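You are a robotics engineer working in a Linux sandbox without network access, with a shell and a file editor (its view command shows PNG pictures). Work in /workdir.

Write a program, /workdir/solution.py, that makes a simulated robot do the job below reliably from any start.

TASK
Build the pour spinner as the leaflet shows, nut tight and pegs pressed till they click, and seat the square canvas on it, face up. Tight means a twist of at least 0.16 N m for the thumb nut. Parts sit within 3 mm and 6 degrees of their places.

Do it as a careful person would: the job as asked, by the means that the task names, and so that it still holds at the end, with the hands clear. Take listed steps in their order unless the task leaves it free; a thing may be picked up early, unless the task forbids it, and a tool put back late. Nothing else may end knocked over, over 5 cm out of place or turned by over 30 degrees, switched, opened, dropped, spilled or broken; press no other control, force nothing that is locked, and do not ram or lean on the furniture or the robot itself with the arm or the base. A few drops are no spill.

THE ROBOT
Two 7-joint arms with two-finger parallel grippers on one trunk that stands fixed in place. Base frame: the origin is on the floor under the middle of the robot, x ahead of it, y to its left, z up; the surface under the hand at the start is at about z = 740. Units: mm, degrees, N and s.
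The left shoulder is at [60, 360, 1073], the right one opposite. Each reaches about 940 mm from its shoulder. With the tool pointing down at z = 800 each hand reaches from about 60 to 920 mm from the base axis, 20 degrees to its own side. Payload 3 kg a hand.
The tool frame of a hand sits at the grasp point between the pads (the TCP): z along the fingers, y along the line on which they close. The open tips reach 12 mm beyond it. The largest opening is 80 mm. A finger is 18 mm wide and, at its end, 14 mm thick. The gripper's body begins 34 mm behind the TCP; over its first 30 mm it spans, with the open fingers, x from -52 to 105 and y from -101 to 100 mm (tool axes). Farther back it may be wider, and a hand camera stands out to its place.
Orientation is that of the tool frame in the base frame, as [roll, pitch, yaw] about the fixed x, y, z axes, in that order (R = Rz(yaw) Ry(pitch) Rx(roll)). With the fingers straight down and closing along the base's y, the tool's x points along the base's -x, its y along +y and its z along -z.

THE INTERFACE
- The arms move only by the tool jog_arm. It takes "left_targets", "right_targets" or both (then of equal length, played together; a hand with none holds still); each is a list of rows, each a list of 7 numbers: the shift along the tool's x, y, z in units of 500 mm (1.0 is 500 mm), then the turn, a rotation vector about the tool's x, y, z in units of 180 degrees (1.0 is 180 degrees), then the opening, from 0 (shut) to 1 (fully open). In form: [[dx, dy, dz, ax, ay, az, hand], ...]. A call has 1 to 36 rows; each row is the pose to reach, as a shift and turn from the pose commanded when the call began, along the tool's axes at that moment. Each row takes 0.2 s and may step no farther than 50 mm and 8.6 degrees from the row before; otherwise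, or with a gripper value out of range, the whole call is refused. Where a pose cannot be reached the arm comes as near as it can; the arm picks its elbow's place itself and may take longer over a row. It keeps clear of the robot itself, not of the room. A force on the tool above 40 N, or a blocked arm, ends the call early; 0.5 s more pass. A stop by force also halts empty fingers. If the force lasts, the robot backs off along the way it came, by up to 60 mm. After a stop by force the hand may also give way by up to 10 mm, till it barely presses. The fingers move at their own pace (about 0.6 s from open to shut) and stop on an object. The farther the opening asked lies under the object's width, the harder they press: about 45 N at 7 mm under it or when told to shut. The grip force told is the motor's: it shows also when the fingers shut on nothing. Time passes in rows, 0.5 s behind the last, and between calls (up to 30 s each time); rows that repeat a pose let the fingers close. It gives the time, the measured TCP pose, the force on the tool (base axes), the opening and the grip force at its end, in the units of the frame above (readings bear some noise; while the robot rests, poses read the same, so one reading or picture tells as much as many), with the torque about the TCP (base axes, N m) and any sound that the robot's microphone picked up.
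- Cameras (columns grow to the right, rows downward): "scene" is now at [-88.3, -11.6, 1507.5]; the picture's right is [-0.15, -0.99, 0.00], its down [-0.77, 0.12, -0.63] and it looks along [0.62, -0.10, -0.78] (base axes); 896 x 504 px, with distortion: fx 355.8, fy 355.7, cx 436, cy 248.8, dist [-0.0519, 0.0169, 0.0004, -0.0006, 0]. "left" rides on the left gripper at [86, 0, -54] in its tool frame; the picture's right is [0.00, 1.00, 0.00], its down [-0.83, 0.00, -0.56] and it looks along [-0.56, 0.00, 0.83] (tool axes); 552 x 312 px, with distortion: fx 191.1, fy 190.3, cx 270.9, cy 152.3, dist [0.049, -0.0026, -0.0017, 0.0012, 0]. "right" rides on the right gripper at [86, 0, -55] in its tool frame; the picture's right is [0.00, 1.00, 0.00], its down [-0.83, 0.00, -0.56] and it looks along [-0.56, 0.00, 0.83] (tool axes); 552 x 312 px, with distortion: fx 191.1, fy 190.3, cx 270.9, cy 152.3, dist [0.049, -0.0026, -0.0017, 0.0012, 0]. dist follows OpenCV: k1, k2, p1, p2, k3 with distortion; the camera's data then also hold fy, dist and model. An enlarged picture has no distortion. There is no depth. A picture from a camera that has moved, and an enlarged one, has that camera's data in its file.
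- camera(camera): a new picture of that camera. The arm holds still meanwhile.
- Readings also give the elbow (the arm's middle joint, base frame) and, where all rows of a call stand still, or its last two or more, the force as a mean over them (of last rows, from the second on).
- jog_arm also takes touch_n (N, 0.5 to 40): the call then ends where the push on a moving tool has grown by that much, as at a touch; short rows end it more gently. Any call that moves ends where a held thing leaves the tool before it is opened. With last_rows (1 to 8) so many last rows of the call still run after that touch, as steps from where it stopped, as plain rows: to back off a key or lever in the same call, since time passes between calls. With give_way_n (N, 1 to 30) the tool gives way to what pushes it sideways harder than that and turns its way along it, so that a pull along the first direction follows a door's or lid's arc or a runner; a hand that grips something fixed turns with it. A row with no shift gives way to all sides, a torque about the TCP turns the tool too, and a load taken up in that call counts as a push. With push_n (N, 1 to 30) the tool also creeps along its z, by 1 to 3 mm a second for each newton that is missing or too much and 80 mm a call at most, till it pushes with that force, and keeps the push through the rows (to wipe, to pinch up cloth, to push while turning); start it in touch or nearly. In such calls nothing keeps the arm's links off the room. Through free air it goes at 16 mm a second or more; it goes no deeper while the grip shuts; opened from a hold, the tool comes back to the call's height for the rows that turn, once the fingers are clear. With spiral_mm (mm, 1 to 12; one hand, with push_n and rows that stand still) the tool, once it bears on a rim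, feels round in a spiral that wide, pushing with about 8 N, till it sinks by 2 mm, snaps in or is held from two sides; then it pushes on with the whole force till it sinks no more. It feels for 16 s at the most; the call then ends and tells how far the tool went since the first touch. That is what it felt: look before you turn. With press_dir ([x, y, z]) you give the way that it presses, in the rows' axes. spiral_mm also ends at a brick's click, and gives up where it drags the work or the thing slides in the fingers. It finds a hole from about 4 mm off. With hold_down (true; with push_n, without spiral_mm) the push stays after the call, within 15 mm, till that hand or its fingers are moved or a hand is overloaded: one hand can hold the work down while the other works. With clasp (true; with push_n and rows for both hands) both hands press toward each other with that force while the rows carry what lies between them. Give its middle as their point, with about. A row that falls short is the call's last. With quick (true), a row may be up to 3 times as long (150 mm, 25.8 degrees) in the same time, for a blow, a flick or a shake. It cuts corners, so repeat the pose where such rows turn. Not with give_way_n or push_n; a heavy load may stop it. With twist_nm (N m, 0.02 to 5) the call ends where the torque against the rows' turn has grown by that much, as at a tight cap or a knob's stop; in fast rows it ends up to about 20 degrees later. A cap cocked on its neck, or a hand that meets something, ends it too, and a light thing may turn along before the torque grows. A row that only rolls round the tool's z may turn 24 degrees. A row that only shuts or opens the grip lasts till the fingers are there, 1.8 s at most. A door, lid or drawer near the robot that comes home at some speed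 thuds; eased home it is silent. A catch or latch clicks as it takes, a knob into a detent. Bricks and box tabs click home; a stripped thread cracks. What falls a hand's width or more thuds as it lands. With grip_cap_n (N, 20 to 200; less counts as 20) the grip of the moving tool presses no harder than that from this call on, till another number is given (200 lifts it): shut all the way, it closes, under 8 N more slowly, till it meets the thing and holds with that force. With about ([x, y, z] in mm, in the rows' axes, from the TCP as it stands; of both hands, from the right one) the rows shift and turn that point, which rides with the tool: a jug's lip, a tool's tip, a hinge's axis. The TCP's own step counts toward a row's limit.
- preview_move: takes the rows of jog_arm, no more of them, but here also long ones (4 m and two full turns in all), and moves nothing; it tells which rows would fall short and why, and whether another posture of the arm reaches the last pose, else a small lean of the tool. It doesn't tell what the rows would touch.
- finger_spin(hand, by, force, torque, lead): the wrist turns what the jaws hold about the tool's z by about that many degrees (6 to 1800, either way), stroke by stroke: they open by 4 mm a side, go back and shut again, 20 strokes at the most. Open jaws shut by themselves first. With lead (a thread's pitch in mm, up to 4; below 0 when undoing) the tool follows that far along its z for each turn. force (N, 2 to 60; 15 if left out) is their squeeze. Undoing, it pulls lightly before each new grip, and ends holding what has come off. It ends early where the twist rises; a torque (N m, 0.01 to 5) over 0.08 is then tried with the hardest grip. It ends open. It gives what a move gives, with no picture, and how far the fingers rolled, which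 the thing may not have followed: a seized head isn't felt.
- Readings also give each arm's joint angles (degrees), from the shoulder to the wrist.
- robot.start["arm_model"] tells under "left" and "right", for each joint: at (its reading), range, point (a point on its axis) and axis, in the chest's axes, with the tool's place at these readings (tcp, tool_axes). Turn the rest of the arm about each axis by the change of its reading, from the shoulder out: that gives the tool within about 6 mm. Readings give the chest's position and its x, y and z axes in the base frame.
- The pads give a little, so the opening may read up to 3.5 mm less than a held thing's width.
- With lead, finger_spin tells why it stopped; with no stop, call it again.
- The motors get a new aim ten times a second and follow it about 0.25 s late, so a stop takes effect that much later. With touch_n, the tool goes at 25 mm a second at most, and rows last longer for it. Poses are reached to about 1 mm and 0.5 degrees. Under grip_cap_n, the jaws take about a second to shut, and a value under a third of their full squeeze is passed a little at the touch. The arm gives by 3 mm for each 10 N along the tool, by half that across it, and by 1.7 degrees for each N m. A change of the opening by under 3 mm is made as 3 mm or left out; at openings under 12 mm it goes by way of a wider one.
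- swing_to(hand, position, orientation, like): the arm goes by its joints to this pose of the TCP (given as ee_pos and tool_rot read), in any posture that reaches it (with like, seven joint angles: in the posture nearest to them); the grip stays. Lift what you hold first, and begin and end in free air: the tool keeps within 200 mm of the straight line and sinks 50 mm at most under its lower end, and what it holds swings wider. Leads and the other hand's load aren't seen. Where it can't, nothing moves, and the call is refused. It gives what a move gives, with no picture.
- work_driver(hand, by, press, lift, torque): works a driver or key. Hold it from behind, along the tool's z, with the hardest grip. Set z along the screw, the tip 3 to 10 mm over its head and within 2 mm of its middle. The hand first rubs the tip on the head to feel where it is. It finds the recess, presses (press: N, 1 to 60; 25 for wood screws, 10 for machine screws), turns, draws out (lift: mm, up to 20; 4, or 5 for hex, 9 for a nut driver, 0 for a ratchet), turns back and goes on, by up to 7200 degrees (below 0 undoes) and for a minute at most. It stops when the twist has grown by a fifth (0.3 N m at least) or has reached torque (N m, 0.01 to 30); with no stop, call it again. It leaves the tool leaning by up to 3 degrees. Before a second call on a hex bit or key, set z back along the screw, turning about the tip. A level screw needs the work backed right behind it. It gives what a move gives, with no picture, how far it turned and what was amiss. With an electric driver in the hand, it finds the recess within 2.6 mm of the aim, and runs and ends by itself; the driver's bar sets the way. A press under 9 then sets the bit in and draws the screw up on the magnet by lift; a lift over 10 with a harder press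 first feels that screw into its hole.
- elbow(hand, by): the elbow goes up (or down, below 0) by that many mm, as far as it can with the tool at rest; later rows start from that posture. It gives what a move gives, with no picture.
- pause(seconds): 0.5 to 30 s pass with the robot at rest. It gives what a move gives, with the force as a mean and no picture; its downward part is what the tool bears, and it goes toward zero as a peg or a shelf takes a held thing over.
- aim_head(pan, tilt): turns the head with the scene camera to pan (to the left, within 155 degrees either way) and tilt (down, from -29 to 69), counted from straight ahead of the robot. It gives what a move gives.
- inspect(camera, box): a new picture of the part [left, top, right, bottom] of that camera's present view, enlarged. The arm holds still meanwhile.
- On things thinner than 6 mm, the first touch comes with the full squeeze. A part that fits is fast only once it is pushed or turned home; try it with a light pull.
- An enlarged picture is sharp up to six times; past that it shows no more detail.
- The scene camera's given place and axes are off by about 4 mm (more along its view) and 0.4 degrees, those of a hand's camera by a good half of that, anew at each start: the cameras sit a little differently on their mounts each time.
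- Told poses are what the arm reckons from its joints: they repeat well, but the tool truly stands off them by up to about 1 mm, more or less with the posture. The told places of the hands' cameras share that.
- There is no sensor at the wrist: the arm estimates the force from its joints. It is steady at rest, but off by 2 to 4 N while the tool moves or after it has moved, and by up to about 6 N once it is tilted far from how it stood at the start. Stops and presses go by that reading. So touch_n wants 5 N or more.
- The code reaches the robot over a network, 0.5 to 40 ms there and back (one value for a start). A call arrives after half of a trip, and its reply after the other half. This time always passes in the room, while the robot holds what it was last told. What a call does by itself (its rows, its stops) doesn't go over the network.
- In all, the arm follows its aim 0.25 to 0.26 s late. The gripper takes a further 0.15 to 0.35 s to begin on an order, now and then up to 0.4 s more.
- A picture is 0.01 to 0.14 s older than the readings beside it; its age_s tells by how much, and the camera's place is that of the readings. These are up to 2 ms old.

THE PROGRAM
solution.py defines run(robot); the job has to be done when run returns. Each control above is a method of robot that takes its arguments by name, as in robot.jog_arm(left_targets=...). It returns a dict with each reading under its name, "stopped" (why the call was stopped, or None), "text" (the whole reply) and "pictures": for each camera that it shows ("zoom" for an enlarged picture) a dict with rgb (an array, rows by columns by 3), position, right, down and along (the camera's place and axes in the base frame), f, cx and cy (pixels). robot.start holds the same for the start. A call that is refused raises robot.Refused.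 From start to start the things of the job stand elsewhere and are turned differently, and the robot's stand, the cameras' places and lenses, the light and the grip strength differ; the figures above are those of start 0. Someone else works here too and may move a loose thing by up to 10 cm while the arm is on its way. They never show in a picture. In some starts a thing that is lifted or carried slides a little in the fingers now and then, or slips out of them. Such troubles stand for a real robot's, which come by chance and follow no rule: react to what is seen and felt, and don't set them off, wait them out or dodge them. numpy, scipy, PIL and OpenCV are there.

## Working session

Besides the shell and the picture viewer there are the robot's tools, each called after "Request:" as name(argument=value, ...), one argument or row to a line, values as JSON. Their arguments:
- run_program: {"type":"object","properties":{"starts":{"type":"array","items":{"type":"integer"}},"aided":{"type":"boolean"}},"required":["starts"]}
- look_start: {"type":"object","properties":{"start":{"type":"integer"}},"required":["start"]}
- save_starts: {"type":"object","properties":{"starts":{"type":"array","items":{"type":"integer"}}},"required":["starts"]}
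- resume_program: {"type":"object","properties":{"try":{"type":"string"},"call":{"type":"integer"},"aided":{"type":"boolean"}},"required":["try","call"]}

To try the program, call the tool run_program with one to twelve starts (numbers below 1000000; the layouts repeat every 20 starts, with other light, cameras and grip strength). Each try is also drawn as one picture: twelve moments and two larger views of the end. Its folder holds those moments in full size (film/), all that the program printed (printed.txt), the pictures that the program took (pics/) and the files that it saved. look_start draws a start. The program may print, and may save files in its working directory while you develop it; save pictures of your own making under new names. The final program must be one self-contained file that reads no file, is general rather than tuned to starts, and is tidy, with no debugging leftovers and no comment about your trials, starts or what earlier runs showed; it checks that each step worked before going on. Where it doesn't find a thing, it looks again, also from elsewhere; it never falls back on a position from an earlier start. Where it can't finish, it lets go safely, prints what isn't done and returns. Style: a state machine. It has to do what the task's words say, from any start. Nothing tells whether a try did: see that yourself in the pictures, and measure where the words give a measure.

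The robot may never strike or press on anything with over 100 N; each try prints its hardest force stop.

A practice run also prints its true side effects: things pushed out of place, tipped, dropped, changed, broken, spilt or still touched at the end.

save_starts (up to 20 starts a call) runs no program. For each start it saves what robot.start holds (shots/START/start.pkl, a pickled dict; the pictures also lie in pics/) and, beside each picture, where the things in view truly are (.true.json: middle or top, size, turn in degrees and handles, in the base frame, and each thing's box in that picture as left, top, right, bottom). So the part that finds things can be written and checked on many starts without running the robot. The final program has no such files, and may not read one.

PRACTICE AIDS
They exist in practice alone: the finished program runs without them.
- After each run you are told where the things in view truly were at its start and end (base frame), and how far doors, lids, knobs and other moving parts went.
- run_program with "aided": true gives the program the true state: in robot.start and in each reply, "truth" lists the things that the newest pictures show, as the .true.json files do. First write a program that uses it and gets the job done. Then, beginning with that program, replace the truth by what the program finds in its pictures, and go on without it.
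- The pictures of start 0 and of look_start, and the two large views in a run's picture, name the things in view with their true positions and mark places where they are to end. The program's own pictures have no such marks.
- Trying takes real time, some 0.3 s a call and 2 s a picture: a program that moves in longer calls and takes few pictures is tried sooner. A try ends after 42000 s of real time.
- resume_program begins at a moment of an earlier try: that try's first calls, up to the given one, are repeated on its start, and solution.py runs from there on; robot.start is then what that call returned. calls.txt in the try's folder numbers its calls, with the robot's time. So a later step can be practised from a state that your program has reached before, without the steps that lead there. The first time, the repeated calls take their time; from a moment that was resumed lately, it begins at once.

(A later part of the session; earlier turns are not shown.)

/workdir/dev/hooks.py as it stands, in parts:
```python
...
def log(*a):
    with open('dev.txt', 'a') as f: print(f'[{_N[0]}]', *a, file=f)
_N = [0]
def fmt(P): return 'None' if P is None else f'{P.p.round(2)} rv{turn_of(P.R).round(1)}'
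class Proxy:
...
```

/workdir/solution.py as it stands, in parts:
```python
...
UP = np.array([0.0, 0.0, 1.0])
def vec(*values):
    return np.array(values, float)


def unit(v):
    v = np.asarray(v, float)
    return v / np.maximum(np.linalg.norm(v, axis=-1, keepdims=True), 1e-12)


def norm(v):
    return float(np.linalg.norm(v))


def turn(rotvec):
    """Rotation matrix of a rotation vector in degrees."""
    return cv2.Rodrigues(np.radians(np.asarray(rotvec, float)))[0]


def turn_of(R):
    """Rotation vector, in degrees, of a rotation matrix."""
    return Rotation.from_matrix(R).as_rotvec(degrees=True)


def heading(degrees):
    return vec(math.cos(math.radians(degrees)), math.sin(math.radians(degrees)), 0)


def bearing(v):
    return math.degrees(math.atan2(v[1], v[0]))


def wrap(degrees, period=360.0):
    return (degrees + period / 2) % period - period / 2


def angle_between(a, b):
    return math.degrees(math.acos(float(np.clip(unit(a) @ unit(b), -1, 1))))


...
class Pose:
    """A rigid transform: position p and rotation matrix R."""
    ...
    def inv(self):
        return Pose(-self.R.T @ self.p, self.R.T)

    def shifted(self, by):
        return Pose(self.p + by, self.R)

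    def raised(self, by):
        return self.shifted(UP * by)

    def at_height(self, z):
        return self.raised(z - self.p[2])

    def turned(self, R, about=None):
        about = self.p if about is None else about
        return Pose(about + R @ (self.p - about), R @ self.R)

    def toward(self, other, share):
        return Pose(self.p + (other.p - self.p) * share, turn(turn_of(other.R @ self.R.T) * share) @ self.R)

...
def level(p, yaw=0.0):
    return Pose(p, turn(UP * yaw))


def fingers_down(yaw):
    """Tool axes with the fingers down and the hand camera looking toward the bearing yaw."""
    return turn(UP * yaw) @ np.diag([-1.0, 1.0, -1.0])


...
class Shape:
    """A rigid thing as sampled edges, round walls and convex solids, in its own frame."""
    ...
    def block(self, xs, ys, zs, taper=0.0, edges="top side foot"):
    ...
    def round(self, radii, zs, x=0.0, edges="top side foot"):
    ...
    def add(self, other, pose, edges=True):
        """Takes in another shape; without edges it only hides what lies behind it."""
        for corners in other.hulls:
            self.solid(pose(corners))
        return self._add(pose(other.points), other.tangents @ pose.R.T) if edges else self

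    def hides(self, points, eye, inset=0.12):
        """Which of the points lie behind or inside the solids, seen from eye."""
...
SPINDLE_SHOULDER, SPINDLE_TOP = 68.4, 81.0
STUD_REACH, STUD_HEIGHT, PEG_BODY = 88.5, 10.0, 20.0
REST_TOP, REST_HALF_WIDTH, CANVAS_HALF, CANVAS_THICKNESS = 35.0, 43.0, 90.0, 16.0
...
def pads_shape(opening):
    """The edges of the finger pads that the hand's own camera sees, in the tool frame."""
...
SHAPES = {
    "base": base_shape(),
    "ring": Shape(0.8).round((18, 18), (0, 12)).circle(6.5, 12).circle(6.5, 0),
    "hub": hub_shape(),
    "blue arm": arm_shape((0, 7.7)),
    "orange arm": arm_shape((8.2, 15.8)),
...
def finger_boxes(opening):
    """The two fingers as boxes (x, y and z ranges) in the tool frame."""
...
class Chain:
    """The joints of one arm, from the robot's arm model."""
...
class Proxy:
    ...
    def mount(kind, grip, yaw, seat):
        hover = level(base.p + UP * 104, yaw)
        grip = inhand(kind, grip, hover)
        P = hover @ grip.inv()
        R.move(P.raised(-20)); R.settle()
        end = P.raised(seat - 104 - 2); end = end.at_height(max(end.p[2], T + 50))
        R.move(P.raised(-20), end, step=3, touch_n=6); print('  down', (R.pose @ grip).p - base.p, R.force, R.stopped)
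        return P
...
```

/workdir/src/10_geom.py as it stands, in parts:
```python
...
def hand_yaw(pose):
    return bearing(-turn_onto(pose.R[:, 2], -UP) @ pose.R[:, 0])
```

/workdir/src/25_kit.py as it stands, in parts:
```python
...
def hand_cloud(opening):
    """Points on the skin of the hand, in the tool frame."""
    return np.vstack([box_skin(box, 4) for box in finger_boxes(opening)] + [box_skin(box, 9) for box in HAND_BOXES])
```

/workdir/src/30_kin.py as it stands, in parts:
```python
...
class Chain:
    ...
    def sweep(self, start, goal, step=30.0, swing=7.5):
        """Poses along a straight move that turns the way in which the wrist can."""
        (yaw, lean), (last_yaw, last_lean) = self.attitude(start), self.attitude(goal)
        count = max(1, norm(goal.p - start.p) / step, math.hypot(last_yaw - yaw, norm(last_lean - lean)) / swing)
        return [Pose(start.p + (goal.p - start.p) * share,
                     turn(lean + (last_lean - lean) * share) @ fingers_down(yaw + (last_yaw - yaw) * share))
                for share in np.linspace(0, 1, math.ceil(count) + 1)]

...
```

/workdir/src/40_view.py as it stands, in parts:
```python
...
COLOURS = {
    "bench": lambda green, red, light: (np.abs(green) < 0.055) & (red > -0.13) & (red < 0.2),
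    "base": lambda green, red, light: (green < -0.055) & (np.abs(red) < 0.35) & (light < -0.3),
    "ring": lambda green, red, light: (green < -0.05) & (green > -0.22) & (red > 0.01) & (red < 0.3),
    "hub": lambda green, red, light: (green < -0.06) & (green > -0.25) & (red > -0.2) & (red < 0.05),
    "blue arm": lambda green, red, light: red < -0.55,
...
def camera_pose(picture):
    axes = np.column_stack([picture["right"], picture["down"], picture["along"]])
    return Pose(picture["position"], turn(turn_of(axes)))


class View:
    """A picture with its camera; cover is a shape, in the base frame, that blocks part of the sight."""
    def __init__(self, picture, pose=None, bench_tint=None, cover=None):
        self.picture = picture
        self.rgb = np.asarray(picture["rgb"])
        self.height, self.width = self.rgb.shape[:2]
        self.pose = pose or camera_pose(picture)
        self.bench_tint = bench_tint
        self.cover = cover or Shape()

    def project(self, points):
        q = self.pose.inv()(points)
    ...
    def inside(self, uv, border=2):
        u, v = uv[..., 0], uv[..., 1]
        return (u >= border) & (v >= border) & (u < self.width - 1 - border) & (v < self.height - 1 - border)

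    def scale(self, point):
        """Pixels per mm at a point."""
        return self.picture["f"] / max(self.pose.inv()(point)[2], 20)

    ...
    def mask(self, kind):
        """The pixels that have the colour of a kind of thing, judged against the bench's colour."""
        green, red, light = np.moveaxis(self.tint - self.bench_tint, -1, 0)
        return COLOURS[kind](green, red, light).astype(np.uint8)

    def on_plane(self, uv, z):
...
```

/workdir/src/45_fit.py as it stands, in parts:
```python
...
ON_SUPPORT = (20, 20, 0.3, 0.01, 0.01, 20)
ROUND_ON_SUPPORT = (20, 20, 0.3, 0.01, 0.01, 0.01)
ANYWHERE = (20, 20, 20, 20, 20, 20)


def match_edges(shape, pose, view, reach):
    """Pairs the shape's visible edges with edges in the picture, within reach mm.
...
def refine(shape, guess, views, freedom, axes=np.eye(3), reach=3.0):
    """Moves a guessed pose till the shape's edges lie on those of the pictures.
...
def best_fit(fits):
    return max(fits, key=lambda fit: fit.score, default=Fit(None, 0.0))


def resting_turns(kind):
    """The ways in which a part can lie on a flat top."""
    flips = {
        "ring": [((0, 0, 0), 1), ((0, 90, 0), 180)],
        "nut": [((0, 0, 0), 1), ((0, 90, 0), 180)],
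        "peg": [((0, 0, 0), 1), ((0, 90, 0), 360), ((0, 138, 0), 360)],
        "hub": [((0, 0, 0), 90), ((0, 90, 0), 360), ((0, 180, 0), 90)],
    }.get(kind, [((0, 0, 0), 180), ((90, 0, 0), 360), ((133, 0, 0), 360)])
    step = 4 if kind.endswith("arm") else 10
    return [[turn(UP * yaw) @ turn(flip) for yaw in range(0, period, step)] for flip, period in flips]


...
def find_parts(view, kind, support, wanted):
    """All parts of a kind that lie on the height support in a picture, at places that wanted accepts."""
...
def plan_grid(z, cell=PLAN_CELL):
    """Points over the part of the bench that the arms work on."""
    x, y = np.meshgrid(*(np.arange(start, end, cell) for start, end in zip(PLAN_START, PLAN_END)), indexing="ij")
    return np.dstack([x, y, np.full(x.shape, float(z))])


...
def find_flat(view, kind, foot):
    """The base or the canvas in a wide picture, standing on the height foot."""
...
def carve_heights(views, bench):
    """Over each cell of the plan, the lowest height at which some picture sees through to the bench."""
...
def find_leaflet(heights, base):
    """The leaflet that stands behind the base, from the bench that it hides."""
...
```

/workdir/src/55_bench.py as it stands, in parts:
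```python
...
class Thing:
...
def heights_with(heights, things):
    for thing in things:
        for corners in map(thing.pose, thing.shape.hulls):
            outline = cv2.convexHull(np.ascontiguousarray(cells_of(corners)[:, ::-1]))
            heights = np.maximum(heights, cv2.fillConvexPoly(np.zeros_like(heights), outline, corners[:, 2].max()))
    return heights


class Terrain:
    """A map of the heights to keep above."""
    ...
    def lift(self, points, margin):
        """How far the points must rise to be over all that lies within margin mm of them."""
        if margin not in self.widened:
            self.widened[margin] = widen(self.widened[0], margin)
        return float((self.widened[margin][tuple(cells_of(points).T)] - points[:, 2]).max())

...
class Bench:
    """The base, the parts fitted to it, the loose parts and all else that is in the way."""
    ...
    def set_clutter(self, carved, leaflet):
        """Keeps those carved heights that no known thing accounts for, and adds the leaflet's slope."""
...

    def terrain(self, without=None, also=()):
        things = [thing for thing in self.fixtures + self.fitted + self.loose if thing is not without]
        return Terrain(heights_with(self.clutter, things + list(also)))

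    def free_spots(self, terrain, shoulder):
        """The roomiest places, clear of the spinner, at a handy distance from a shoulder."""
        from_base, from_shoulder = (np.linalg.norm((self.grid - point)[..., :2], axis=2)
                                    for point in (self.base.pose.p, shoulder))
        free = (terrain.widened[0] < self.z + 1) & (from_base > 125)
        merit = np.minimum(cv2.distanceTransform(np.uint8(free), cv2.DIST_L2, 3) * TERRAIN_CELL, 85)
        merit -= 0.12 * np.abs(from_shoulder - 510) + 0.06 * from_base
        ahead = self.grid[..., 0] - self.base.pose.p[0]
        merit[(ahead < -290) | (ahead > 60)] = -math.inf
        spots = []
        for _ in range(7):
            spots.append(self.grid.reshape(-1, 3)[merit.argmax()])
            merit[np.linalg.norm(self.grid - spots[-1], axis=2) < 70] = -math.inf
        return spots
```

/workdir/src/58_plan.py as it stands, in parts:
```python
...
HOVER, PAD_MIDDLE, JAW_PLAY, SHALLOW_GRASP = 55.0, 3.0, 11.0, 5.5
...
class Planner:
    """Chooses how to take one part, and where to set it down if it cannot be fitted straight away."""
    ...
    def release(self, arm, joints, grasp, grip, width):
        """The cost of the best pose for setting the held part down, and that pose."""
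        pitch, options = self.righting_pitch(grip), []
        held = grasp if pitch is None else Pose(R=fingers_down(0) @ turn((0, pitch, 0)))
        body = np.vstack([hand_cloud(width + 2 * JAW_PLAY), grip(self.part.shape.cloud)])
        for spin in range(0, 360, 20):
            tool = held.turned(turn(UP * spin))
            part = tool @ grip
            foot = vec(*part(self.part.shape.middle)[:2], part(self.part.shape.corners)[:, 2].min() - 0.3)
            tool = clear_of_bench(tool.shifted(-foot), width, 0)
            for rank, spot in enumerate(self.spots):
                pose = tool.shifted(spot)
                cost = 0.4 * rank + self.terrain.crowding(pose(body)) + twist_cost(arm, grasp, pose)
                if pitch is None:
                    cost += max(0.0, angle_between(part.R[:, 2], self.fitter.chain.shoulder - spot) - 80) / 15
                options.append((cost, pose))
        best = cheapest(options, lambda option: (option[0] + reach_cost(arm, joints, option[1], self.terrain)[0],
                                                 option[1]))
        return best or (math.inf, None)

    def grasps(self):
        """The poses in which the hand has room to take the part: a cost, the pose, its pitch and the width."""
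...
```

View /workdir/pics/m.png

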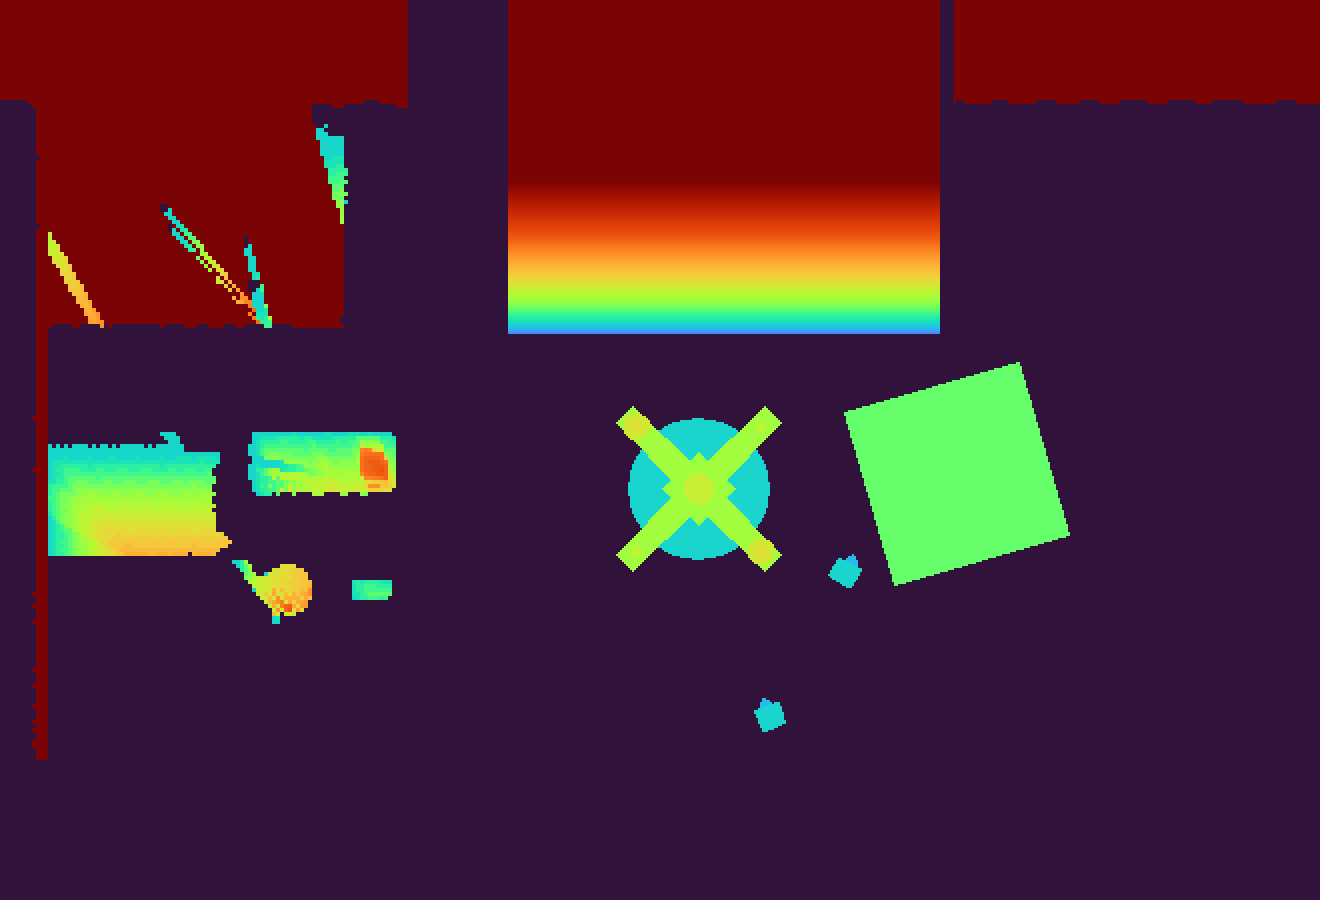

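```bash
cd /workdir && python3 - <<'EOF'
p='src/58_plan.py'; s=open(p).read()
s=s.replace('''                if pitch is None:
                    cost += max(0.0, angle_between(part.R[:, 2], self.fitter.chain.shoulder - spot) - 80) / 15
''','''                if pitch is None:
                    off = wrap(bearing(part.R[:, 2]) - bearing(self.fitter.chain.shoulder - spot))
                    cost += max(0.0, abs(off) - 40) / 10
''')
open(p,'w').write(s)
p='src/55_bench.py'; s=open(p).read(); s=s.replace('from_shoulder - 510','from_shoulder - 540'); open(p,'w').write(s)
p='src/45_fit.py'; s=open(p).read()
s=s.replace('''ANYWHERE = (20, 20, 20, 20, 20, 20)
''','''ANYWHERE = (20, 20, 20, 20, 20, 20)
UNTURNED = (20, 20, 20, 0.01, 0.01, 0.01)
ON_PIN = (0.5, 0.5, 5, 1, 1, 10)
''')
s=s.replace('''def resting_turns(kind):''','''def colour_share(view, kind, pose):
    """The share of a part's visible bulk that shows in the part's colour."""
    points = pose(SHAPES[kind].cloud)
    uv = view.project(points[~view.cover.hides(points, view.pose.p, -0.8)])
    columns, rows = np.round(uv[view.inside(uv)]).astype(int).T
    side = 2 * round(view.scale(pose.p)) + 3
    return float(cv2.dilate(view.mask(kind), np.ones((side, side)))[rows, columns].sum() / max(len(rows), 10))


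def resting_turns(kind):''')
open(p,'w').write(s)
p='src/40_view.py'; s=open(p).read()
s=s.replace('''        self.cover = cover or Shape()
''','''        self.cover = cover or Shape()
        self.masks = {}
''').replace('''        green, red, light = np.moveaxis(self.tint - self.bench_tint, -1, 0)
        return COLOURS[kind](green, red, light).astype(np.uint8)
''','''        if kind not in self.masks:
            self.masks[kind] = np.uint8(COLOURS[kind](*np.moveaxis(self.tint - self.bench_tint, -1, 0)))
        return self.masks[kind]
''')
open(p,'w').write(s)
EOF
cat > src/50_arm.py <<'EOF'

# ------------------------------------------------------------------ the robot

BENCH_GUESS, WIDE_OPEN = 740.0, 80.0


class Trouble(Exception):
    """A step did not work out."""


class Eye:
    """A camera. It learns the bench's colour from its first wide picture."""

    def __init__(self, robot, name):
        self.robot, self.name = robot, name
        self.lens = robot.start["pictures"][name]
        self.bench_tint = None

    def look_wide(self):
        self.lens = self.robot.camera(camera=self.name)["pictures"][self.name]
        view = self.view_of(self.lens)
        if self.bench_tint is None:
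            tints, shown = view.plan(view.tint, plan_grid(BENCH_GUESS)[25:125, 70:270])
            self.bench_tint = view.bench_tint = np.median(tints[shown], axis=0)
        return view

    def look_at(self, points, margin):
        box = View(self.lens, self.camera).box(points, margin)
        return self.view_of(self.robot.inspect(camera=self.name, box=box)["pictures"]["zoom"])


class Head(Eye):
    def __init__(self, robot):
        super().__init__(robot, "scene")
        self.correction = Pose()

    @property
    def camera(self):
        return self.correction @ camera_pose(self.lens)

    def view_of(self, picture):
        return View(picture, self.correction @ camera_pose(picture), self.bench_tint)

    def agree(self, seen, known):
        """Corrects the camera's place by a thing whose pose a hand has measured."""
        self.correction = known @ seen.inv() @ self.correction


class Arm(Eye):
    """One arm with its gripper and camera. Its aim is the pose last commanded, its pose the one measured."""

    def __init__(self, robot, name):
        super().__init__(robot, name)
        chest = Pose(robot.start["chest position"], turn(turn_of(np.transpose(robot.start["chest axes"]))))
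        self.chain = Chain(robot.start["arm_model"][name], chest)
        self.held_width, self.heard = None, ""
        self.read(robot.start)
        self.aim, self.opening = self.pose, WIDE_OPEN
        self.mount = self.pose.inv() @ camera_pose(self.lens)
        self.calibrated = False
        self.parking = Pose(self.chain.shoulder * (1, 1.4, 1) + (330, 0, 0), fingers_down(0))

    def read(self, reply):
        position, angles, force, moment, joints, self.width = (
            reply[f"{self.name}_{key}"] for key in ("ee_pos", "tool_rot", "ft_force", "moment", "joint angles", "width"))
        self.pose = Pose(position, Rotation.from_euler("xyz", angles, degrees=True).as_matrix())
        self.force, self.moment, self.joints = vec(*force), vec(*moment), vec(*joints)
        self.stopped, self.fell_short = reply["stopped"], "out of reach" in reply["text"]
        self.heard += reply["text"]

    def command(self, control, **arguments):
        """Runs one of the robot's own routines on this arm."""
        self.read(getattr(self.robot, control)(hand=self.name, **arguments))
        self.aim = self.pose

    def jog(self, poses, openings, **options):
        steps = [self.aim.inv() @ pose for pose in poses]
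        rows = [[float(value) for value in (*step.p / 500, *turn_of(step.R) / 180, opening / WIDE_OPEN)]
                for step, opening in zip(steps, openings)]
        self.read(self.robot.jog_arm(**{f"{self.name}_targets": rows}, **options))
        self.aim = self.pose if self.stopped or self.fell_short or "push_n" in options else poses[-1]
        self.opening = openings[-1]
        if self.held_width and self.width < self.held_width - 8:
            self.held_width = None
            raise Trouble("the part slipped out of the fingers")

    def follow(self, path, step, swing=8.0, **options):
        """Goes straight through poses, step mm or swing degrees a row, till the end or a stop."""
        poses = [self.aim]
        for pose in path:
            last = poses[-1]
            distance, angle = last.gap(pose)
            count = max(1, math.ceil(max(distance / step, angle / swing)))
            poses += [last.toward(pose, k / count) for k in range(1, count + 1)]
        batch = []
        for pose, following in zip(poses[1:], poses[2:] + [None]):
            batch.append(pose)
            if following is None or len(batch) == 36 or self.aim.gap(following)[1] > 120:
                self.jog(batch, [self.opening] * len(batch), **options)
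                batch = []
                if self.stopped:
                    break

    def move(self, *path, step=40.0):
        self.follow(path, step)
        if self.stopped or self.pose.gap(path[-1])[0] > 10:
            raise Trouble(f"the {self.name} arm did not get through: {self.stopped or 'out of reach'}")

    def feel(self, *path, step=3.0, force=6):
        """Moves gently till it touches something. Tells how far from the end that was."""
        self.follow(path, step, swing=2.0, touch_n=force)
        return self.pose.gap(path[-1])[0]

    def push(self, force, rows=3, **options):
        down = [float(value) for value in -self.aim.R[2]]
        self.jog([self.aim] * rows, [self.opening] * rows, push_n=force, press_dir=down, **options)

    def grip(self, width):
        self.jog([self.aim], [0])
        if not -5 < self.width - width < 3:
            raise Trouble("the fingers did not close on the part")
        self.held_width = self.width

    def open(self, opening, rows=1):
        openings = np.linspace(min(self.width, opening), opening, rows + 1)[1:]
        self.held_width = None
        self.jog([self.aim] * rows, openings)

    def settle(self):
        """Comes to rest in free air, where the measured pose tells what is commanded."""
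        self.read(self.robot.pause(seconds=0.5))
        distance, angle = self.aim.gap(self.pose)
        self.aim = self.aim.toward(self.pose, 1.0 if distance > 1.5 or angle > 0.6 else 0.6)

    def straighten(self):
        """High over the bench: returns to the arm's natural posture if it has drifted from it."""
        natural = self.chain.follow(self.chain.zero, self.aim)
        if natural and np.abs(natural[-1] - self.joints).max() > 25:
            self.command("swing_to", position=self.aim.p.tolist(), like=natural[-1].tolist(),
                         orientation=Rotation.from_matrix(self.aim.R).as_euler("xyz", degrees=True).tolist())

    @property
    def camera(self):
        return self.pose @ self.mount

    def view_of(self, picture):
        self.pose = Pose(self.pose.p, camera_pose(picture).R @ self.mount.R.T)
        fingers = Shape()
        for box in finger_boxes(self.width):
            fingers.block(*box, edges="")
        return View(picture, self.camera, self.bench_tint, Shape().add(fingers, self.pose))

    def calibrate(self):
        """Corrects the camera's place on the hand by where it sees the finger pads."""
        pads = pads_shape(self.width)
        view = View(self.look_at(self.pose(pads.points), 10).picture, self.mount)
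        fit = refine(pads, Pose(), [view], UNTURNED, reach=4)
        if fit.score < 0.9:
            fit = best_fit(refine(pads, Pose(guess), [view], UNTURNED) for guess in product((-5, 0, 5), repeat=3))
        if fit.score > 0.8:
            self.mount, self.calibrated = fit.pose.inv() @ self.mount, True

EOF
cat >> src/58_plan.py <<'EOF'

# The canvas is pinched at one edge, with one finger under it. EDGE_GRIP is the hand in the canvas's frame.
EDGE_GRIP = Pose((11 - CANVAS_HALF, 9, CANVAS_THICKNESS / 2), np.array([[0.0, 0, 1], [1, 0, 0], [0, 1, 0]]))
PEG_RIM = STUD_REACH / math.sqrt(2) + 12

Scoop = namedtuple("Scoop", "beside under pinch")


def scoop(canvas, pivot, terrain):
    """The hand beside the canvas's edge, with its lower finger under it, and pinching it.

    The hand is too deep to lie level with the canvas. So it dips as far as it has to, and
    the pinched canvas is tipped up about the line, pivot mm beyond its middle, on which it rests.
    """
    def dipped(pose, about, opening, sideways):
        for angle in np.arange(3, 45, 0.5):
            hand = pose.turned(turn(angle * canvas.R[:, 1]), canvas(about))
            if all(terrain.lift(hand.shifted(by)(hand_cloud(opening)), 2) < -2.5 for by in (0, sideways)):
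                return hand
        raise Trouble("there is no room for the hand at the canvas")

    flat, back, gap = canvas @ EDGE_GRIP, -32 * heading(canvas.yaw), 4.0
    under = dipped(flat.raised((WIDE_OPEN - CANVAS_THICKNESS) / 2 - gap), (5 - CANVAS_HALF, 0, -gap), WIDE_OPEN, back)
    return Scoop(under.shifted(back), under, dipped(flat, (pivot, 0, 0), CANVAS_THICKNESS, 0))

EOF
cat > src/70_job.py <<'EOF'

# ------------------------------------------------------------------ the job

STEPS = ("ring", "hub", "blue arm", "orange arm", "nut", "peg", "peg", "peg", "peg", "canvas")

# The hand's yaw for fitting each part, which lays the cross out as the leaflet shows it.
FITTING_YAWS = {"ring": 45, "hub": 45, "blue arm": -45, "orange arm": 45, "nut": 135}

PALM_DEPTH, THREAD_PITCH, NUT_TORQUE, PEG_PRESS = 34.0, 1.25, 0.27, 30
GOOD_FIT = {"nut": 0.55, "hub": 0.7, "canvas": 0.7}
MOVES_PER_STEP = 60


class State(Enum):
    SURVEY = auto()
    NEXT_STEP = auto()
    SEARCH = auto()
    APPROACH = auto()
    GRASP = auto()
    SET_DOWN = auto()
    OFFER = auto()
    SLIDE_ON = auto()
    SCREW_ON = auto()
    PRESS_ON = auto()
    CHECK = auto()
    TAKE_CANVAS = auto()
    SEAT_CANVAS = auto()
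    CHECK_CANVAS = auto()
    RECOVER = auto()
    FINISH = auto()
    DONE = auto()


def convincing(kind, fit):
    return fit.score > GOOD_FIT.get(kind, 0.75)


class Builder:
    """The state machine. Each state is the method of the same name, and returns the state to go on with."""

    def __init__(self, robot):
        self.robot = robot
        self.head, self.fitter, self.helper = Head(robot), Arm(robot, "right"), Arm(robot, "left")
        self.arms, self.arm = (self.fitter, self.helper), self.fitter
        self.bench = self.part = self.plan = self.grip = self.seat = None
        self.step, self.moves, self.trouble = 0, 0, None
        self.shifted = []

    def run(self, state=State.SURVEY):
        while state is not State.DONE:
            self.moves += 1
            if self.moves > MOVES_PER_STEP:
                state = State.FINISH
            try:
                state = getattr(self, state.name.lower())()
            except (Trouble, self.robot.Refused) as trouble:
                self.trouble = trouble
                state = State.DONE if state is State.FINISH else State.RECOVER

    # -------------------------------------------------------------- moving about

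    def travel(self, goal, opening=None):
        """Takes the working arm to a pose, over all that stands on the bench."""
        arm = self.arm
        arm.opening = arm.opening if opening is None else opening
        body = hand_cloud(round(max(arm.width, arm.opening)))
        if arm.held_width:
            body = np.vstack([body, self.grip(self.part.shape.cloud)])
        terrain = self.bench.terrain(self.part if arm.held_width else None)
        path = arm.chain.sweep(arm.aim, goal, 22 if arm.held_width else 36)
        needed = vec(*(pose.p[2] + max(0.0, terrain.lift(pose(body), 22) + 14) for pose in path))
        needed = np.max([needed, np.append(needed[1:], 0), np.append(0, needed[:-1])], axis=0)
        heights = np.minimum(np.maximum.accumulate(needed), np.maximum.accumulate(needed[::-1])[::-1])
        arm.move(*map(Pose.at_height, path, heights), goal, step=28 if arm.held_width else 45)
        arm.settle()

    def park(self):
        self.travel(self.arm.parking)
        self.arm.straighten()

    def use(self, arm):
        if arm is not self.arm:
            self.park()
            self.arm = arm

    def withdraw(self, height=HOVER):
        self.arm.move(self.arm.aim.raised(height), step=20)

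    # -------------------------------------------------------------- looking

    def look_at(self, points, margin):
        """An enlarged picture by the working hand, which knows what the other parts hide."""
        view = self.arm.look_at(points, margin)
        for thing in self.bench.fitted:
            view.cover.add(thing.shape, thing.pose, edges=False)
        return view

    def vantages(self, base):
        """High places from which the hands overlook the bench."""
        places = ((self.helper, -120, 330, 0), (self.helper, 40, 260, -60), (self.fitter, -60, -250, 0),
                  (self.fitter, -20, 0, 20))
        for arm, ahead, left, yaw in places:
            out = (base + (ahead, left, 0) - arm.chain.shoulder) * (1, 1, 0)
            place = arm.chain.shoulder + unit(out) * min(norm(out), 680)
            yield arm, Pose(place, fingers_down(yaw) @ turn((0, 20, 0))).at_height(base[2] + 320)

    def overlook(self, base):
        """From parking: wide pictures by both hands. The fitter stays over the base."""
        views = []
        for arm, pose in self.vantages(base):
            if arm is not self.arm:
                self.arm.move(self.arm.parking)
                self.arm = arm
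            arm.opening = WIDE_OPEN / 2
            arm.move(pose)
            arm.settle()
            if not arm.calibrated:
                arm.calibrate()
            views.append(arm.look_wide())
        return views

    def work_area(self):
        corners = [self.bench.base.pose.p + (ahead, left, 0) for ahead in (-380, 200) for left in (-430, 380)]
        return self.head.look_at(np.array(corners), 0)

    def take_stock(self, views):
        """Lists the loose parts anew; later pictures make up for what the first does not show."""
        base, loose = self.bench.base.pose.p, [thing for thing in self.bench.loose if thing.kind == "canvas"]
        for kind, count in Counter(STEPS[self.step:-1]).items():
            found = []
            for view in views:
                if len(found) < count:
                    for fit in find_parts(view, kind, self.bench.z, lambda p: p[0] < base[0] + 200):
                        thing = Thing(kind, fit.pose)
                        if all(norm(thing.middle - other.middle) > 18 for other in found + self.bench.fitted):
                            found.append(thing)
            loose += found[:count]
        self.bench.loose = loose

    def locate(self, part):
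        """The exact pose of a part that should lie under the hand, or None."""
        view = self.look_at(part.pose(part.shape.corners), 18)
        if part.kind.endswith("arm"):
            fit = refine(part.shape, part.pose, [view], ON_SUPPORT, reach=6)
            return fit.pose if convincing(part.kind, fit) and colour_share(view, part.kind, fit.pose) > 0.7 else None
        return best_fit(find_parts(view, part.kind, self.bench.z, lambda p: norm(p - part.middle) < 20)).pose

    def measure_base(self):
        base, views = self.bench.base, []
        for yaw in (0, 90):
            self.travel(Pose(base.pose.p + UP * 130, fingers_down(yaw)))
            views.append(self.arm.look_at(base.pose(base.shape.corners), 10))
            base.pose = refine(base.shape, base.pose, views, ROUND_ON_SUPPORT, reach=6).pose
            views.append(self.arm.look_at(base.pose([UP * 60, UP * SPINDLE_TOP]), 12))
        fit = refine(base.shape, base.pose, views, UNTURNED)
        if fit.score < 0.5:
            raise Trouble("the base does not show clearly")
        return fit.pose

    def measure_cross(self):
        """Follows the fitted parts round, as far as they have turned on the spindle."""
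        rotor, axis = self.bench.rotor(), self.bench.base.pose
        view = self.arm.look_at(axis(rotor.corners), 10)
        if self.arm.held_width:
            view.cover.add(self.part.shape, self.arm.pose @ self.grip, edges=False)
        fit = refine(rotor, axis, [view], ON_PIN)
        if fit.score < 0.6:
            fit = best_fit(refine(rotor, level(axis.p, yaw), [view], ON_PIN, reach=6) for yaw in range(-90, 90, 6))
        if fit.score < 0.5:
            raise Trouble("the spinner does not show clearly")
        self.bench.spin(fit.pose.yaw)

    def measure_grip(self):
        """Sees how the part sits in the fingers now, for it may have slid."""
        tool, shape = self.arm.pose, self.part.shape
        view = self.arm.look_at((tool @ self.grip)(shape.corners.clip(-35, 35)), 14)
        tool = self.arm.pose

        def fit_from(along, down, pitch, freedom):
            guess = tool @ Pose((along, 0, down), turn((0, pitch, 0))) @ self.grip
            return refine(shape, guess, [view], freedom, tool.R)

        fit = fit_from(0, 0, 0, (5, 0.5, 0.15, 0.3, 5, 0.3))
        if fit.score < 0.85:
            slid = best_fit(fit_from(*guess, (9, 0.5, 9, 0.3, 15, 0.3))
                            for guess in product((-7, 0, 7), (0, 5), (-15, 0, 15)))
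            fit = slid if slid.score > fit.score + 0.08 else fit
        self.grip = tool.inv() @ fit.pose
        return convincing(self.part.kind, fit)

    # -------------------------------------------------------------- states: finding and taking

    def survey(self):
        for arm in self.arms:
            arm.move(arm.aim.at_height(arm.parking.p[2]), arm.parking)
        for pan in (None, -25, 10):
            if pan is not None:
                self.robot.aim_head(pan=pan, tilt=48)
            wide = self.head.look_wide()
            seen = find_flat(wide, "base", BENCH_GUESS)
            if seen.score > 0.7:
                break
        else:
            raise Trouble("the base is not to be seen")
        views = self.overlook(seen.pose.p)
        self.bench = Bench(level(refine(SHAPES["base"], seen.pose, views[-1:], ROUND_ON_SUPPORT, reach=20).pose.p))
        try:
            base = level(self.measure_base().p)
        finally:
            self.bench = None
        self.head.agree(level(seen.pose.p), base)
        self.bench = bench = Bench(base)
        self.park()
        views.insert(0, self.work_area())
        canvas = find_flat(views[0], "canvas", bench.z + REST_TOP).pose
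        canvas = refine(SHAPES["canvas"], canvas, views, ON_SUPPORT, reach=6).pose
        bench.loose.append(Thing("canvas", canvas))
        bench.fixtures.append(Thing("rest", canvas.at_height(bench.z)))
        self.take_stock(views)
        heights = carve_heights(views, bench.z)
        leaflet = refine(SHAPES["leaflet"], find_leaflet(heights, base).pose, views, ON_SUPPORT, reach=10)
        bench.set_clutter(heights, leaflet.pose)
        return State.NEXT_STEP

    def in_the_way(self):
        """Small parts that the finished cross would keep the hand from."""
        base = self.bench.base.pose.p
        cross = [Thing("blue arm", level(base + UP * SEATS["canvas"], yaw)) for yaw in (45, -45)]
        return [part for part in self.bench.loose
                if part.kind in ("nut", "peg") and part not in self.shifted and norm(part.middle - base) < 215
                and all(cost > 1 for cost, *_ in Planner(self.bench, part, self.fitter, cross).grasps())]

    def next_step(self):
        if self.step == len(STEPS):
            return State.FINISH
        kind = STEPS[self.step]
        parts = (kind == "blue arm" and self.in_the_way()) or [part for part in self.bench.loose if part.kind == kind]
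        if not parts:
            return State.SEARCH
        if kind == "canvas":
            self.part = parts[0]
            return State.TAKE_CANVAS
        self.part = min(parts, key=lambda part: (part.pose.tilt > 4, (self.choose(part) or [math.inf])[0]))
        return State.APPROACH

    def search(self):
        self.park()
        self.take_stock([self.work_area()])
        if not any(part.kind == STEPS[self.step] for part in self.bench.loose):
            self.take_stock(self.overlook(self.bench.base.pose.p))
            self.moves += 15
        return State.NEXT_STEP

    def choose(self, part):
        return Planner(self.bench, part, self.fitter).plan(self.arms, shift=part.kind != STEPS[self.step])

    def approach(self):
        plan = self.choose(self.part)
        if plan is None:
            self.shifted.append(self.part)
            return State.SEARCH if self.part.kind == STEPS[self.step] else State.NEXT_STEP
        self.use(plan.arm)
        self.travel(plan.grasp.raised(HOVER), plan.width + JAW_PLAY)
        pose = self.locate(self.part)
        if pose is None:
            return State.SEARCH
        self.part.pose = pose
        self.plan = self.choose(self.part)
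        if self.plan and self.plan.arm is self.arm and max(self.plan.grasp.gap(plan.grasp)) < 20:
            return State.GRASP
        return State.APPROACH

    def grasp(self):
        arm, grasp = self.arm, self.plan.grasp
        arm.opening = self.plan.width + JAW_PLAY
        arm.move(grasp.raised(HOVER), grasp.raised(32), step=15)
        if arm.feel(grasp, step=5, force=8) > 3:
            raise Trouble("the fingers met something on their way down")
        arm.grip(self.plan.width)
        self.grip = Pose(arm.pose.p, grasp.R).inv() @ self.part.pose
        self.withdraw()
        return State.OFFER if self.plan.release is None else State.SET_DOWN

    def set_down(self):
        arm, part = self.arm, self.part
        release = Planner(self.bench, part, self.fitter).release(arm, arm.joints, arm.aim, self.grip, round(arm.width))[1]
        if release is None:
            raise Trouble("there is no room to set the part down")
        self.travel(release.raised(32))
        arm.feel(release, step=5)
        part.pose = arm.pose @ self.grip
        arm.open(round(arm.width) + 2 * JAW_PLAY, rows=3)
        if part.pose.tilt < 30:
            part.pose = level(part.pose.p, part.pose.yaw).at_height(self.bench.z)
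        self.withdraw()
        self.shifted.append(part)
        return State.NEXT_STEP

    # -------------------------------------------------------------- states: fitting

    def seat_for(self, kind):
        """Where the next part of a kind belongs, turned as the hand is to hold it."""
        base, fitted = self.bench.base.pose.p + UP * SEATS[kind], self.bench.fitted
        drift = next((wrap(thing.pose.yaw - FITTING_YAWS[thing.kind], period)
                      for name, period in (("blue arm", 180), ("hub", 90)) for thing in fitted if thing.kind == name), 0)
        if kind == "canvas":
            return level(base, 90 + wrap(drift, 90))
        if kind != "peg":
            return level(base, FITTING_YAWS[kind] + (kind != "nut") * drift)
        studs = [level(base + STUD_REACH * heading(yaw + drift), wrap(yaw + drift - 90, 180) + 90)
                 for yaw in (45, 135, 225, 315)]
        return next(stud for stud in studs if all(norm(stud.p - thing.pose.p) > 20 for thing in fitted))

    def holding_at(self, height):
        """The hand's pose that holds the part square over its seat, with its underside at a height over the bench."""
        tool = self.seat.at_height(self.bench.z + height) @ self.grip.inv()
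        spin = wrap(self.seat.yaw - hand_yaw(tool))
        if self.part.kind in ("hub", "blue arm", "orange arm"):
            spin = 90 * round(spin / 90)
        return tool.turned(turn(UP * spin), self.seat.p)

    @property
    def pin_top(self):
        return SEATS["peg"] + STUD_HEIGHT if self.part.kind == "peg" else SPINDLE_TOP

    def offer(self):
        kind, taken = self.part.kind, self.grip
        self.seat = self.seat_for(kind)
        self.travel(self.holding_at(self.pin_top + 22))
        if kind == "peg":
            self.measure_cross()
            self.seat = self.seat_for(kind)
        if not self.measure_grip() or taken.gap(self.grip)[1] > (4 if kind in ("nut", "peg") else 12):
            return State.SET_DOWN
        self.arm.move(self.holding_at(self.pin_top + 4), step=10)
        self.arm.settle()
        self.arm.heard = ""
        return {"nut": State.SCREW_ON, "peg": State.PRESS_ON}.get(kind, State.SLIDE_ON)

    def height_held(self):
        return (self.arm.pose @ self.grip).p[2] - self.bench.z

    def lower_onto_pin(self, depth, enough):
        """Lowers the part's underside to depth, feeling round for the hole unless it gets down to enough."""
        arm, start = self.arm, self.holding_at(self.pin_top + 2)
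        arm.feel(start, start.raised(depth - self.pin_top - 2))
        if self.height_held() > enough:
            arm.push(8, spiral_mm=3)
            arm.feel(arm.aim.raised(depth - self.height_held()))
        if self.height_held() > enough:
            self.withdraw(self.pin_top + 15 - self.height_held())
            raise Trouble(f"the {self.part.kind} did not go on")

    def let_go(self):
        self.part.pose = self.arm.pose @ self.grip
        self.arm.open(WIDTHS[self.part.kind] + JAW_PLAY)
        self.withdraw(self.bench.z + 135 - self.arm.aim.p[2])
        self.arm.settle()
        return State.CHECK

    def slide_on(self):
        """The palm keeps the ring from being led all the way down; it slides the last bit by itself."""
        palm = self.arm.pose.p[2] - self.bench.z + PALM_DEPTH - self.height_held()
        depth = max(SEATS[self.part.kind] - 1, SPINDLE_TOP + 2.5 - palm)
        self.lower_onto_pin(depth, depth + 3.5)
        return self.let_go()

    def screw_on(self):
        arm = self.arm
        self.lower_onto_pin(SEATS["nut"], SPINDLE_TOP - 1.5)
        start, arm.held_width = arm.pose, None
        for _ in range(5):
            arm.command("finger_spin", by=1800, force=15, torque=NUT_TORQUE, lead=THREAD_PITCH)
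            arm.opening = round(arm.width)
            if arm.stopped:
                break
            arm.move(*arm.chain.sweep(arm.aim, start.at_height(arm.aim.p[2])))
        return self.let_go()

    def press_on(self):
        self.lower_onto_pin(SEATS["peg"] - 1, self.pin_top - 3)
        self.arm.push(PEG_PRESS, rows=6)
        return self.let_go()

    def check(self):
        part = self.part
        seat = level(self.seat.p, part.pose.yaw)
        view = self.look_at(seat(part.shape.corners), 12)
        fit = refine(part.shape, seat, [view], ON_PIN)
        if fit.score < 0.5 or norm(fit.pose.p - seat.p) > 2.5:
            raise Trouble(f"the {part.kind} does not sit in its place")
        part.pose = level(seat.p, fit.pose.yaw)
        return self.step_done()

    def step_done(self):
        self.bench.loose.remove(self.part)
        self.bench.fitted.append(self.part)
        self.step, self.moves = self.step + 1, 0
        return State.NEXT_STEP

    # -------------------------------------------------------------- states: the canvas

    def measure_canvas(self, freedom):
        canvas = self.part
        self.travel(Pose(canvas.middle + (-25, 0, 130), fingers_down(0) @ turn((0, 15, 0))), WIDE_OPEN)
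        view = self.arm.look_at(canvas.pose(canvas.shape.corners), 20)
        fit = refine(canvas.shape, canvas.pose, [view], freedom, reach=8)
        if not convincing("canvas", fit):
            raise Trouble("the canvas is not where it was")
        canvas.pose = fit.pose

    def take_canvas(self):
        self.use(self.fitter)
        arm, bench, canvas = self.arm, self.bench, self.part
        self.travel(Pose(bench.base.pose.p + (-25, 0, 180), fingers_down(0) @ turn((0, 15, 0))), WIDE_OPEN)
        self.measure_cross()
        self.measure_canvas(ON_SUPPORT)
        canvas.pose = level(canvas.pose.p, 80 + wrap(canvas.pose.yaw - 80, 90))
        way = scoop(canvas.pose, REST_HALF_WIDTH, bench.terrain(canvas))
        self.travel(way.beside.raised(30))
        rotor, axis = bench.rotor(), bench.base.pose
        self.head.agree(refine(rotor, axis, [self.head.look_at(axis(rotor.corners), 15)], ON_SUPPORT).pose, axis)
        if arm.feel(way.beside, way.under, step=5, force=10) > 3 or arm.feel(way.pinch, step=5, force=12) > 3:
            raise Trouble("the hand met something at the canvas")
        arm.jog([arm.aim] * 8, np.linspace(WIDE_OPEN, CANVAS_THICKNESS + 2, 8))
        arm.grip(CANVAS_THICKNESS)
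        self.grip = EDGE_GRIP.inv()
        self.withdraw(30)
        return State.SEAT_CANVAS

    def seat_canvas(self):
        arm, canvas = self.arm, self.part
        self.seat = self.seat_for("canvas")
        way = scoop(self.seat, PEG_RIM, Terrain(heights_with(self.bench.clutter, self.bench.fixtures)))
        tipped = way.pinch @ EDGE_GRIP.inv()
        self.travel(tipped.raised(22) @ self.grip.inv())
        held = arm.pose @ self.grip
        views = [arm.look_wide(), self.head.look_at(held(canvas.shape.corners), 25)]
        fit = refine(canvas.shape, held, views, (9, 0.3, 9, 2, 9, 1), arm.pose.R, reach=6)
        self.grip = arm.pose.inv() @ fit.pose
        pinch = tipped @ self.grip.inv()
        arm.move(pinch.raised(13), step=8)
        arm.settle()
        arm.feel(pinch.raised(11), pinch, step=2, force=5)
        arm.open(WIDE_OPEN, rows=10)
        canvas.pose = self.seat
        arm.feel(way.under, way.beside, step=5, force=10)
        self.withdraw(40)
        return State.CHECK_CANVAS

    def check_canvas(self):
        self.measure_canvas(ANYWHERE)
        distance, angle = self.part.pose.gap(self.seat)
        if distance > 3 or angle > 4:
            raise Trouble("the canvas does not sit on the pegs")
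        return self.step_done()

    # -------------------------------------------------------------- states: setbacks and the end

    def recover(self):
        if self.bench is None:
            return State.SURVEY
        if self.part.kind == "canvas":
            return State.FINISH
        if self.arm.held_width:
            return State.SET_DOWN
        self.arm.open(min(WIDE_OPEN, round(self.arm.width) + JAW_PLAY))
        self.withdraw()
        return State.SEARCH

    def finish(self):
        if self.step < len(STEPS):
            print(f"Not fitted: {', '.join(STEPS[self.step:])}. Last trouble: {self.trouble}.")
        if self.bench is not None:
            self.park()
        return State.DONE


def run(robot):
    Builder(robot).run()
EOF
python3 - <<'EOF'
p='/workdir/src/55_bench.py'; s=open(p).read()
s=s.replace('''    def terrain(self, without''','''    def rotor(self):
        """The fitted parts as one shape in the base's frame."""
        shape = Shape()
        for thing in self.fitted:
            shape.add(thing.shape, self.base.pose.inv() @ thing.pose)
        return shape

    def spin(self, degrees):
        for thing in self.fitted:
            thing.pose = thing.pose.turned(turn(UP * degrees), self.base.pose.p)

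    def terrain(self, without''')
open(p,'w').write(s)
EOF
cat > dev/hooks2.py <<'EOF'

def _wrap_states():
    for st in State:
        if st is State.DONE: continue
        def make(name, f):
            def g(self):
                import copy
                r = self.robot; objs = [self, self.head, self.fitter, self.helper]
                for o in objs: o.robot = None
                try: pickle.dump((name, self), open(f'ck_{_N[0]:03d}_{name}.pkl', 'wb')) if False else _save(name, self)
                finally:
                    for o in objs: o.robot = r
                t = time.process_time()
                log('==', name, self.part.kind if self.part else '', fmt(self.part.pose) if self.part and name in ('approach', 'grasp') else '')
                try: return f(self)
                except (Trouble, r.Refused) as e:
                    log('TROUBLE', e); print(f'[{_N[0]}] {name} {self.part.kind if self.part else ""}: {str(e)[:90]}'); raise
                finally:
                    if time.process_time() - t > 8: log('cpu', round(time.process_time() - t, 1))
            return g
        setattr(Builder, st.name.lower(), make(st.name.lower(), getattr(Builder, st.name.lower())))
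def _flat(o, memo):
    if isinstance(o, Shape): return ('@shape', next(k for k, v in SHAPES.items() if v is o))
    if isinstance(o, tuple) and hasattr(o, '_fields'): return ('@nt', type(o).__name__, [_flat(x, memo) for x in o])
    if isinstance(o, Exception): return str(o)
    if isinstance(o, (list, tuple)): return ('@seq', isinstance(o, tuple), [_flat(x, memo) for x in o])
    if isinstance(o, (Builder, Eye, Bench, Thing, Pose, Chain)):
        if id(o) in memo: return ('@ref', id(o))
        memo[id(o)] = o
        return ('@obj', type(o).__name__, id(o), {k: ({**v, 'rgb': np.zeros(np.shape(v['rgb']), np.uint8)} if k == 'lens' else _flat(v, memo)) for k, v in vars(o).items()})
    return o
def _unflat(o, memo):
    if not (isinstance(o, tuple) and o and isinstance(o[0], str) and o[0][:1] == '@'): return o
    if o[0] == '@shape': return SHAPES[o[1]]
    if o[0] == '@nt': return globals()[o[1]](*[_unflat(x, memo) for x in o[2]])
    if o[0] == '@seq': return (tuple if o[1] else list)(_unflat(x, memo) for x in o[2])
    if o[0] == '@ref': return memo[o[1]]
    x = memo[o[2]] = object.__new__(globals()[o[1]])
    for k, v in o[3].items(): x.__dict__[k] = _unflat(v, memo)
    return x
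def _save(name, b):
    import zlib
    with open('ck.pkl', 'ab') as f: pickle.dump((_N[0], name, zlib.compress(pickle.dumps(_flat(b, {})), 1)), f)
def _wrap_fn(owner, name, show):
    f = getattr(owner, name) if owner else globals()[name]
    def g(*a, **k):
        r = f(*a, **k); s = show(r, *a)
        if s: log('  ', name, s)
        return r
    setattr(owner, name, g) if owner else globals().__setitem__(name, g)
def _show_refine(r, shape, guess, *a):
    import sys
    fr = sys._getframe(2).f_code.co_name
    if fr in ('find_parts', '<genexpr>') or sys._getframe(3).f_code.co_name == '<genexpr>': return None
    return f'{fr} {next((k for k, v in SHAPES.items() if v is shape), "")} s={r.score:.2f} at {r.pose.p.round(1)} d={(r.pose.p - guess.p).round(2)} r={turn_of(r.pose.R @ guess.R.T).round(1)}'
_RESUME = None
def _install():
    _wrap_states()
    _wrap_fn(None, 'refine', _show_refine)
    _wrap_fn(None, 'find_parts', lambda r, v, kind, *a: kind + ' ' + ' | '.join(f'{f.score:.2f} {f.pose(SHAPES[kind].middle).round()} t{f.pose.tilt:.0f}' for f in r))
    _wrap_fn(Builder, 'choose', lambda r, b, part: 'None' if r is None else f'{r.arm.name} cost {r.cost:.1f} {r.grasp.p.round()} yaw {hand_yaw(r.grasp):.0f} lean {angle_between(r.grasp.R[:, 2], -UP):.0f} ' + ('direct' if r.release is None else f'release {r.release.p.round()}'))
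    _wrap_fn(Builder, 'measure_grip', lambda r, b, *a: f'{r} {fmt(b.grip)}')
    _wrap_fn(None, 'scoop', lambda r, *a: ' '.join(f'{p.p.round()} dip {90 - angle_between(p.R[:, 2], -UP):.1f}' for p in r))
def run(robot):
    _install()
    proxy = Proxy(robot)
    if _RESUME is None:
        b, state = Builder(proxy), State.SURVEY
    else:
        import zlib, base64
        n, name, blob = _RESUME; _N[0] = n
        b, state = _unflat(pickle.loads(zlib.decompress(base64.b64decode(blob))), {}), State[name.upper()]
        for o in (b, b.head, b.fitter, b.helper): o.robot = proxy
    state = globals().get('_before', lambda b, s: s)(b, state)
    b.run(state)
    print('steps done', b.step, 'cpu', round(time.process_time()))
EOF
cat > dev/build.py <<'EOF'
"""build.py [final | RUN CALL [STATE]] [+extra.py]"""
import sys, glob, pickle, base64
args=[a for a in sys.argv[1:] if not a.startswith('+')]; extra=[a[1:] for a in sys.argv[1:] if a.startswith('+')]
src=''.join(open(f).read() for f in sorted(glob.glob('/workdir/src/*.py')))
if args!=['final']:
    src+=open('/workdir/dev/hooks.py').read()+open('/workdir/dev/hooks2.py').read()
    if args:
        cks=[]
        with open(glob.glob(f'/workdir/runs/{args[0]}*/ck.pkl')[0],'rb') as f:
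            while True:
                try: cks.append(pickle.load(f))
                except EOFError: break
        n,name,blob=[c for c in cks if c[0]==int(args[1]) and (len(args)<3 or c[1]==args[2])][0]
        src+=f'\n_RESUME = ({n}, {name!r}, {base64.b64encode(blob)!r})\n'; print('resume at',n,name,len(blob))
    for e in extra: src+=open(e).read()
compile(src,'solution.py','exec'); open('/workdir/solution.py','w').write(src)
EOF
python3 dev/build.py && wc -l solution.py
```

```text
1735 solution.py
```

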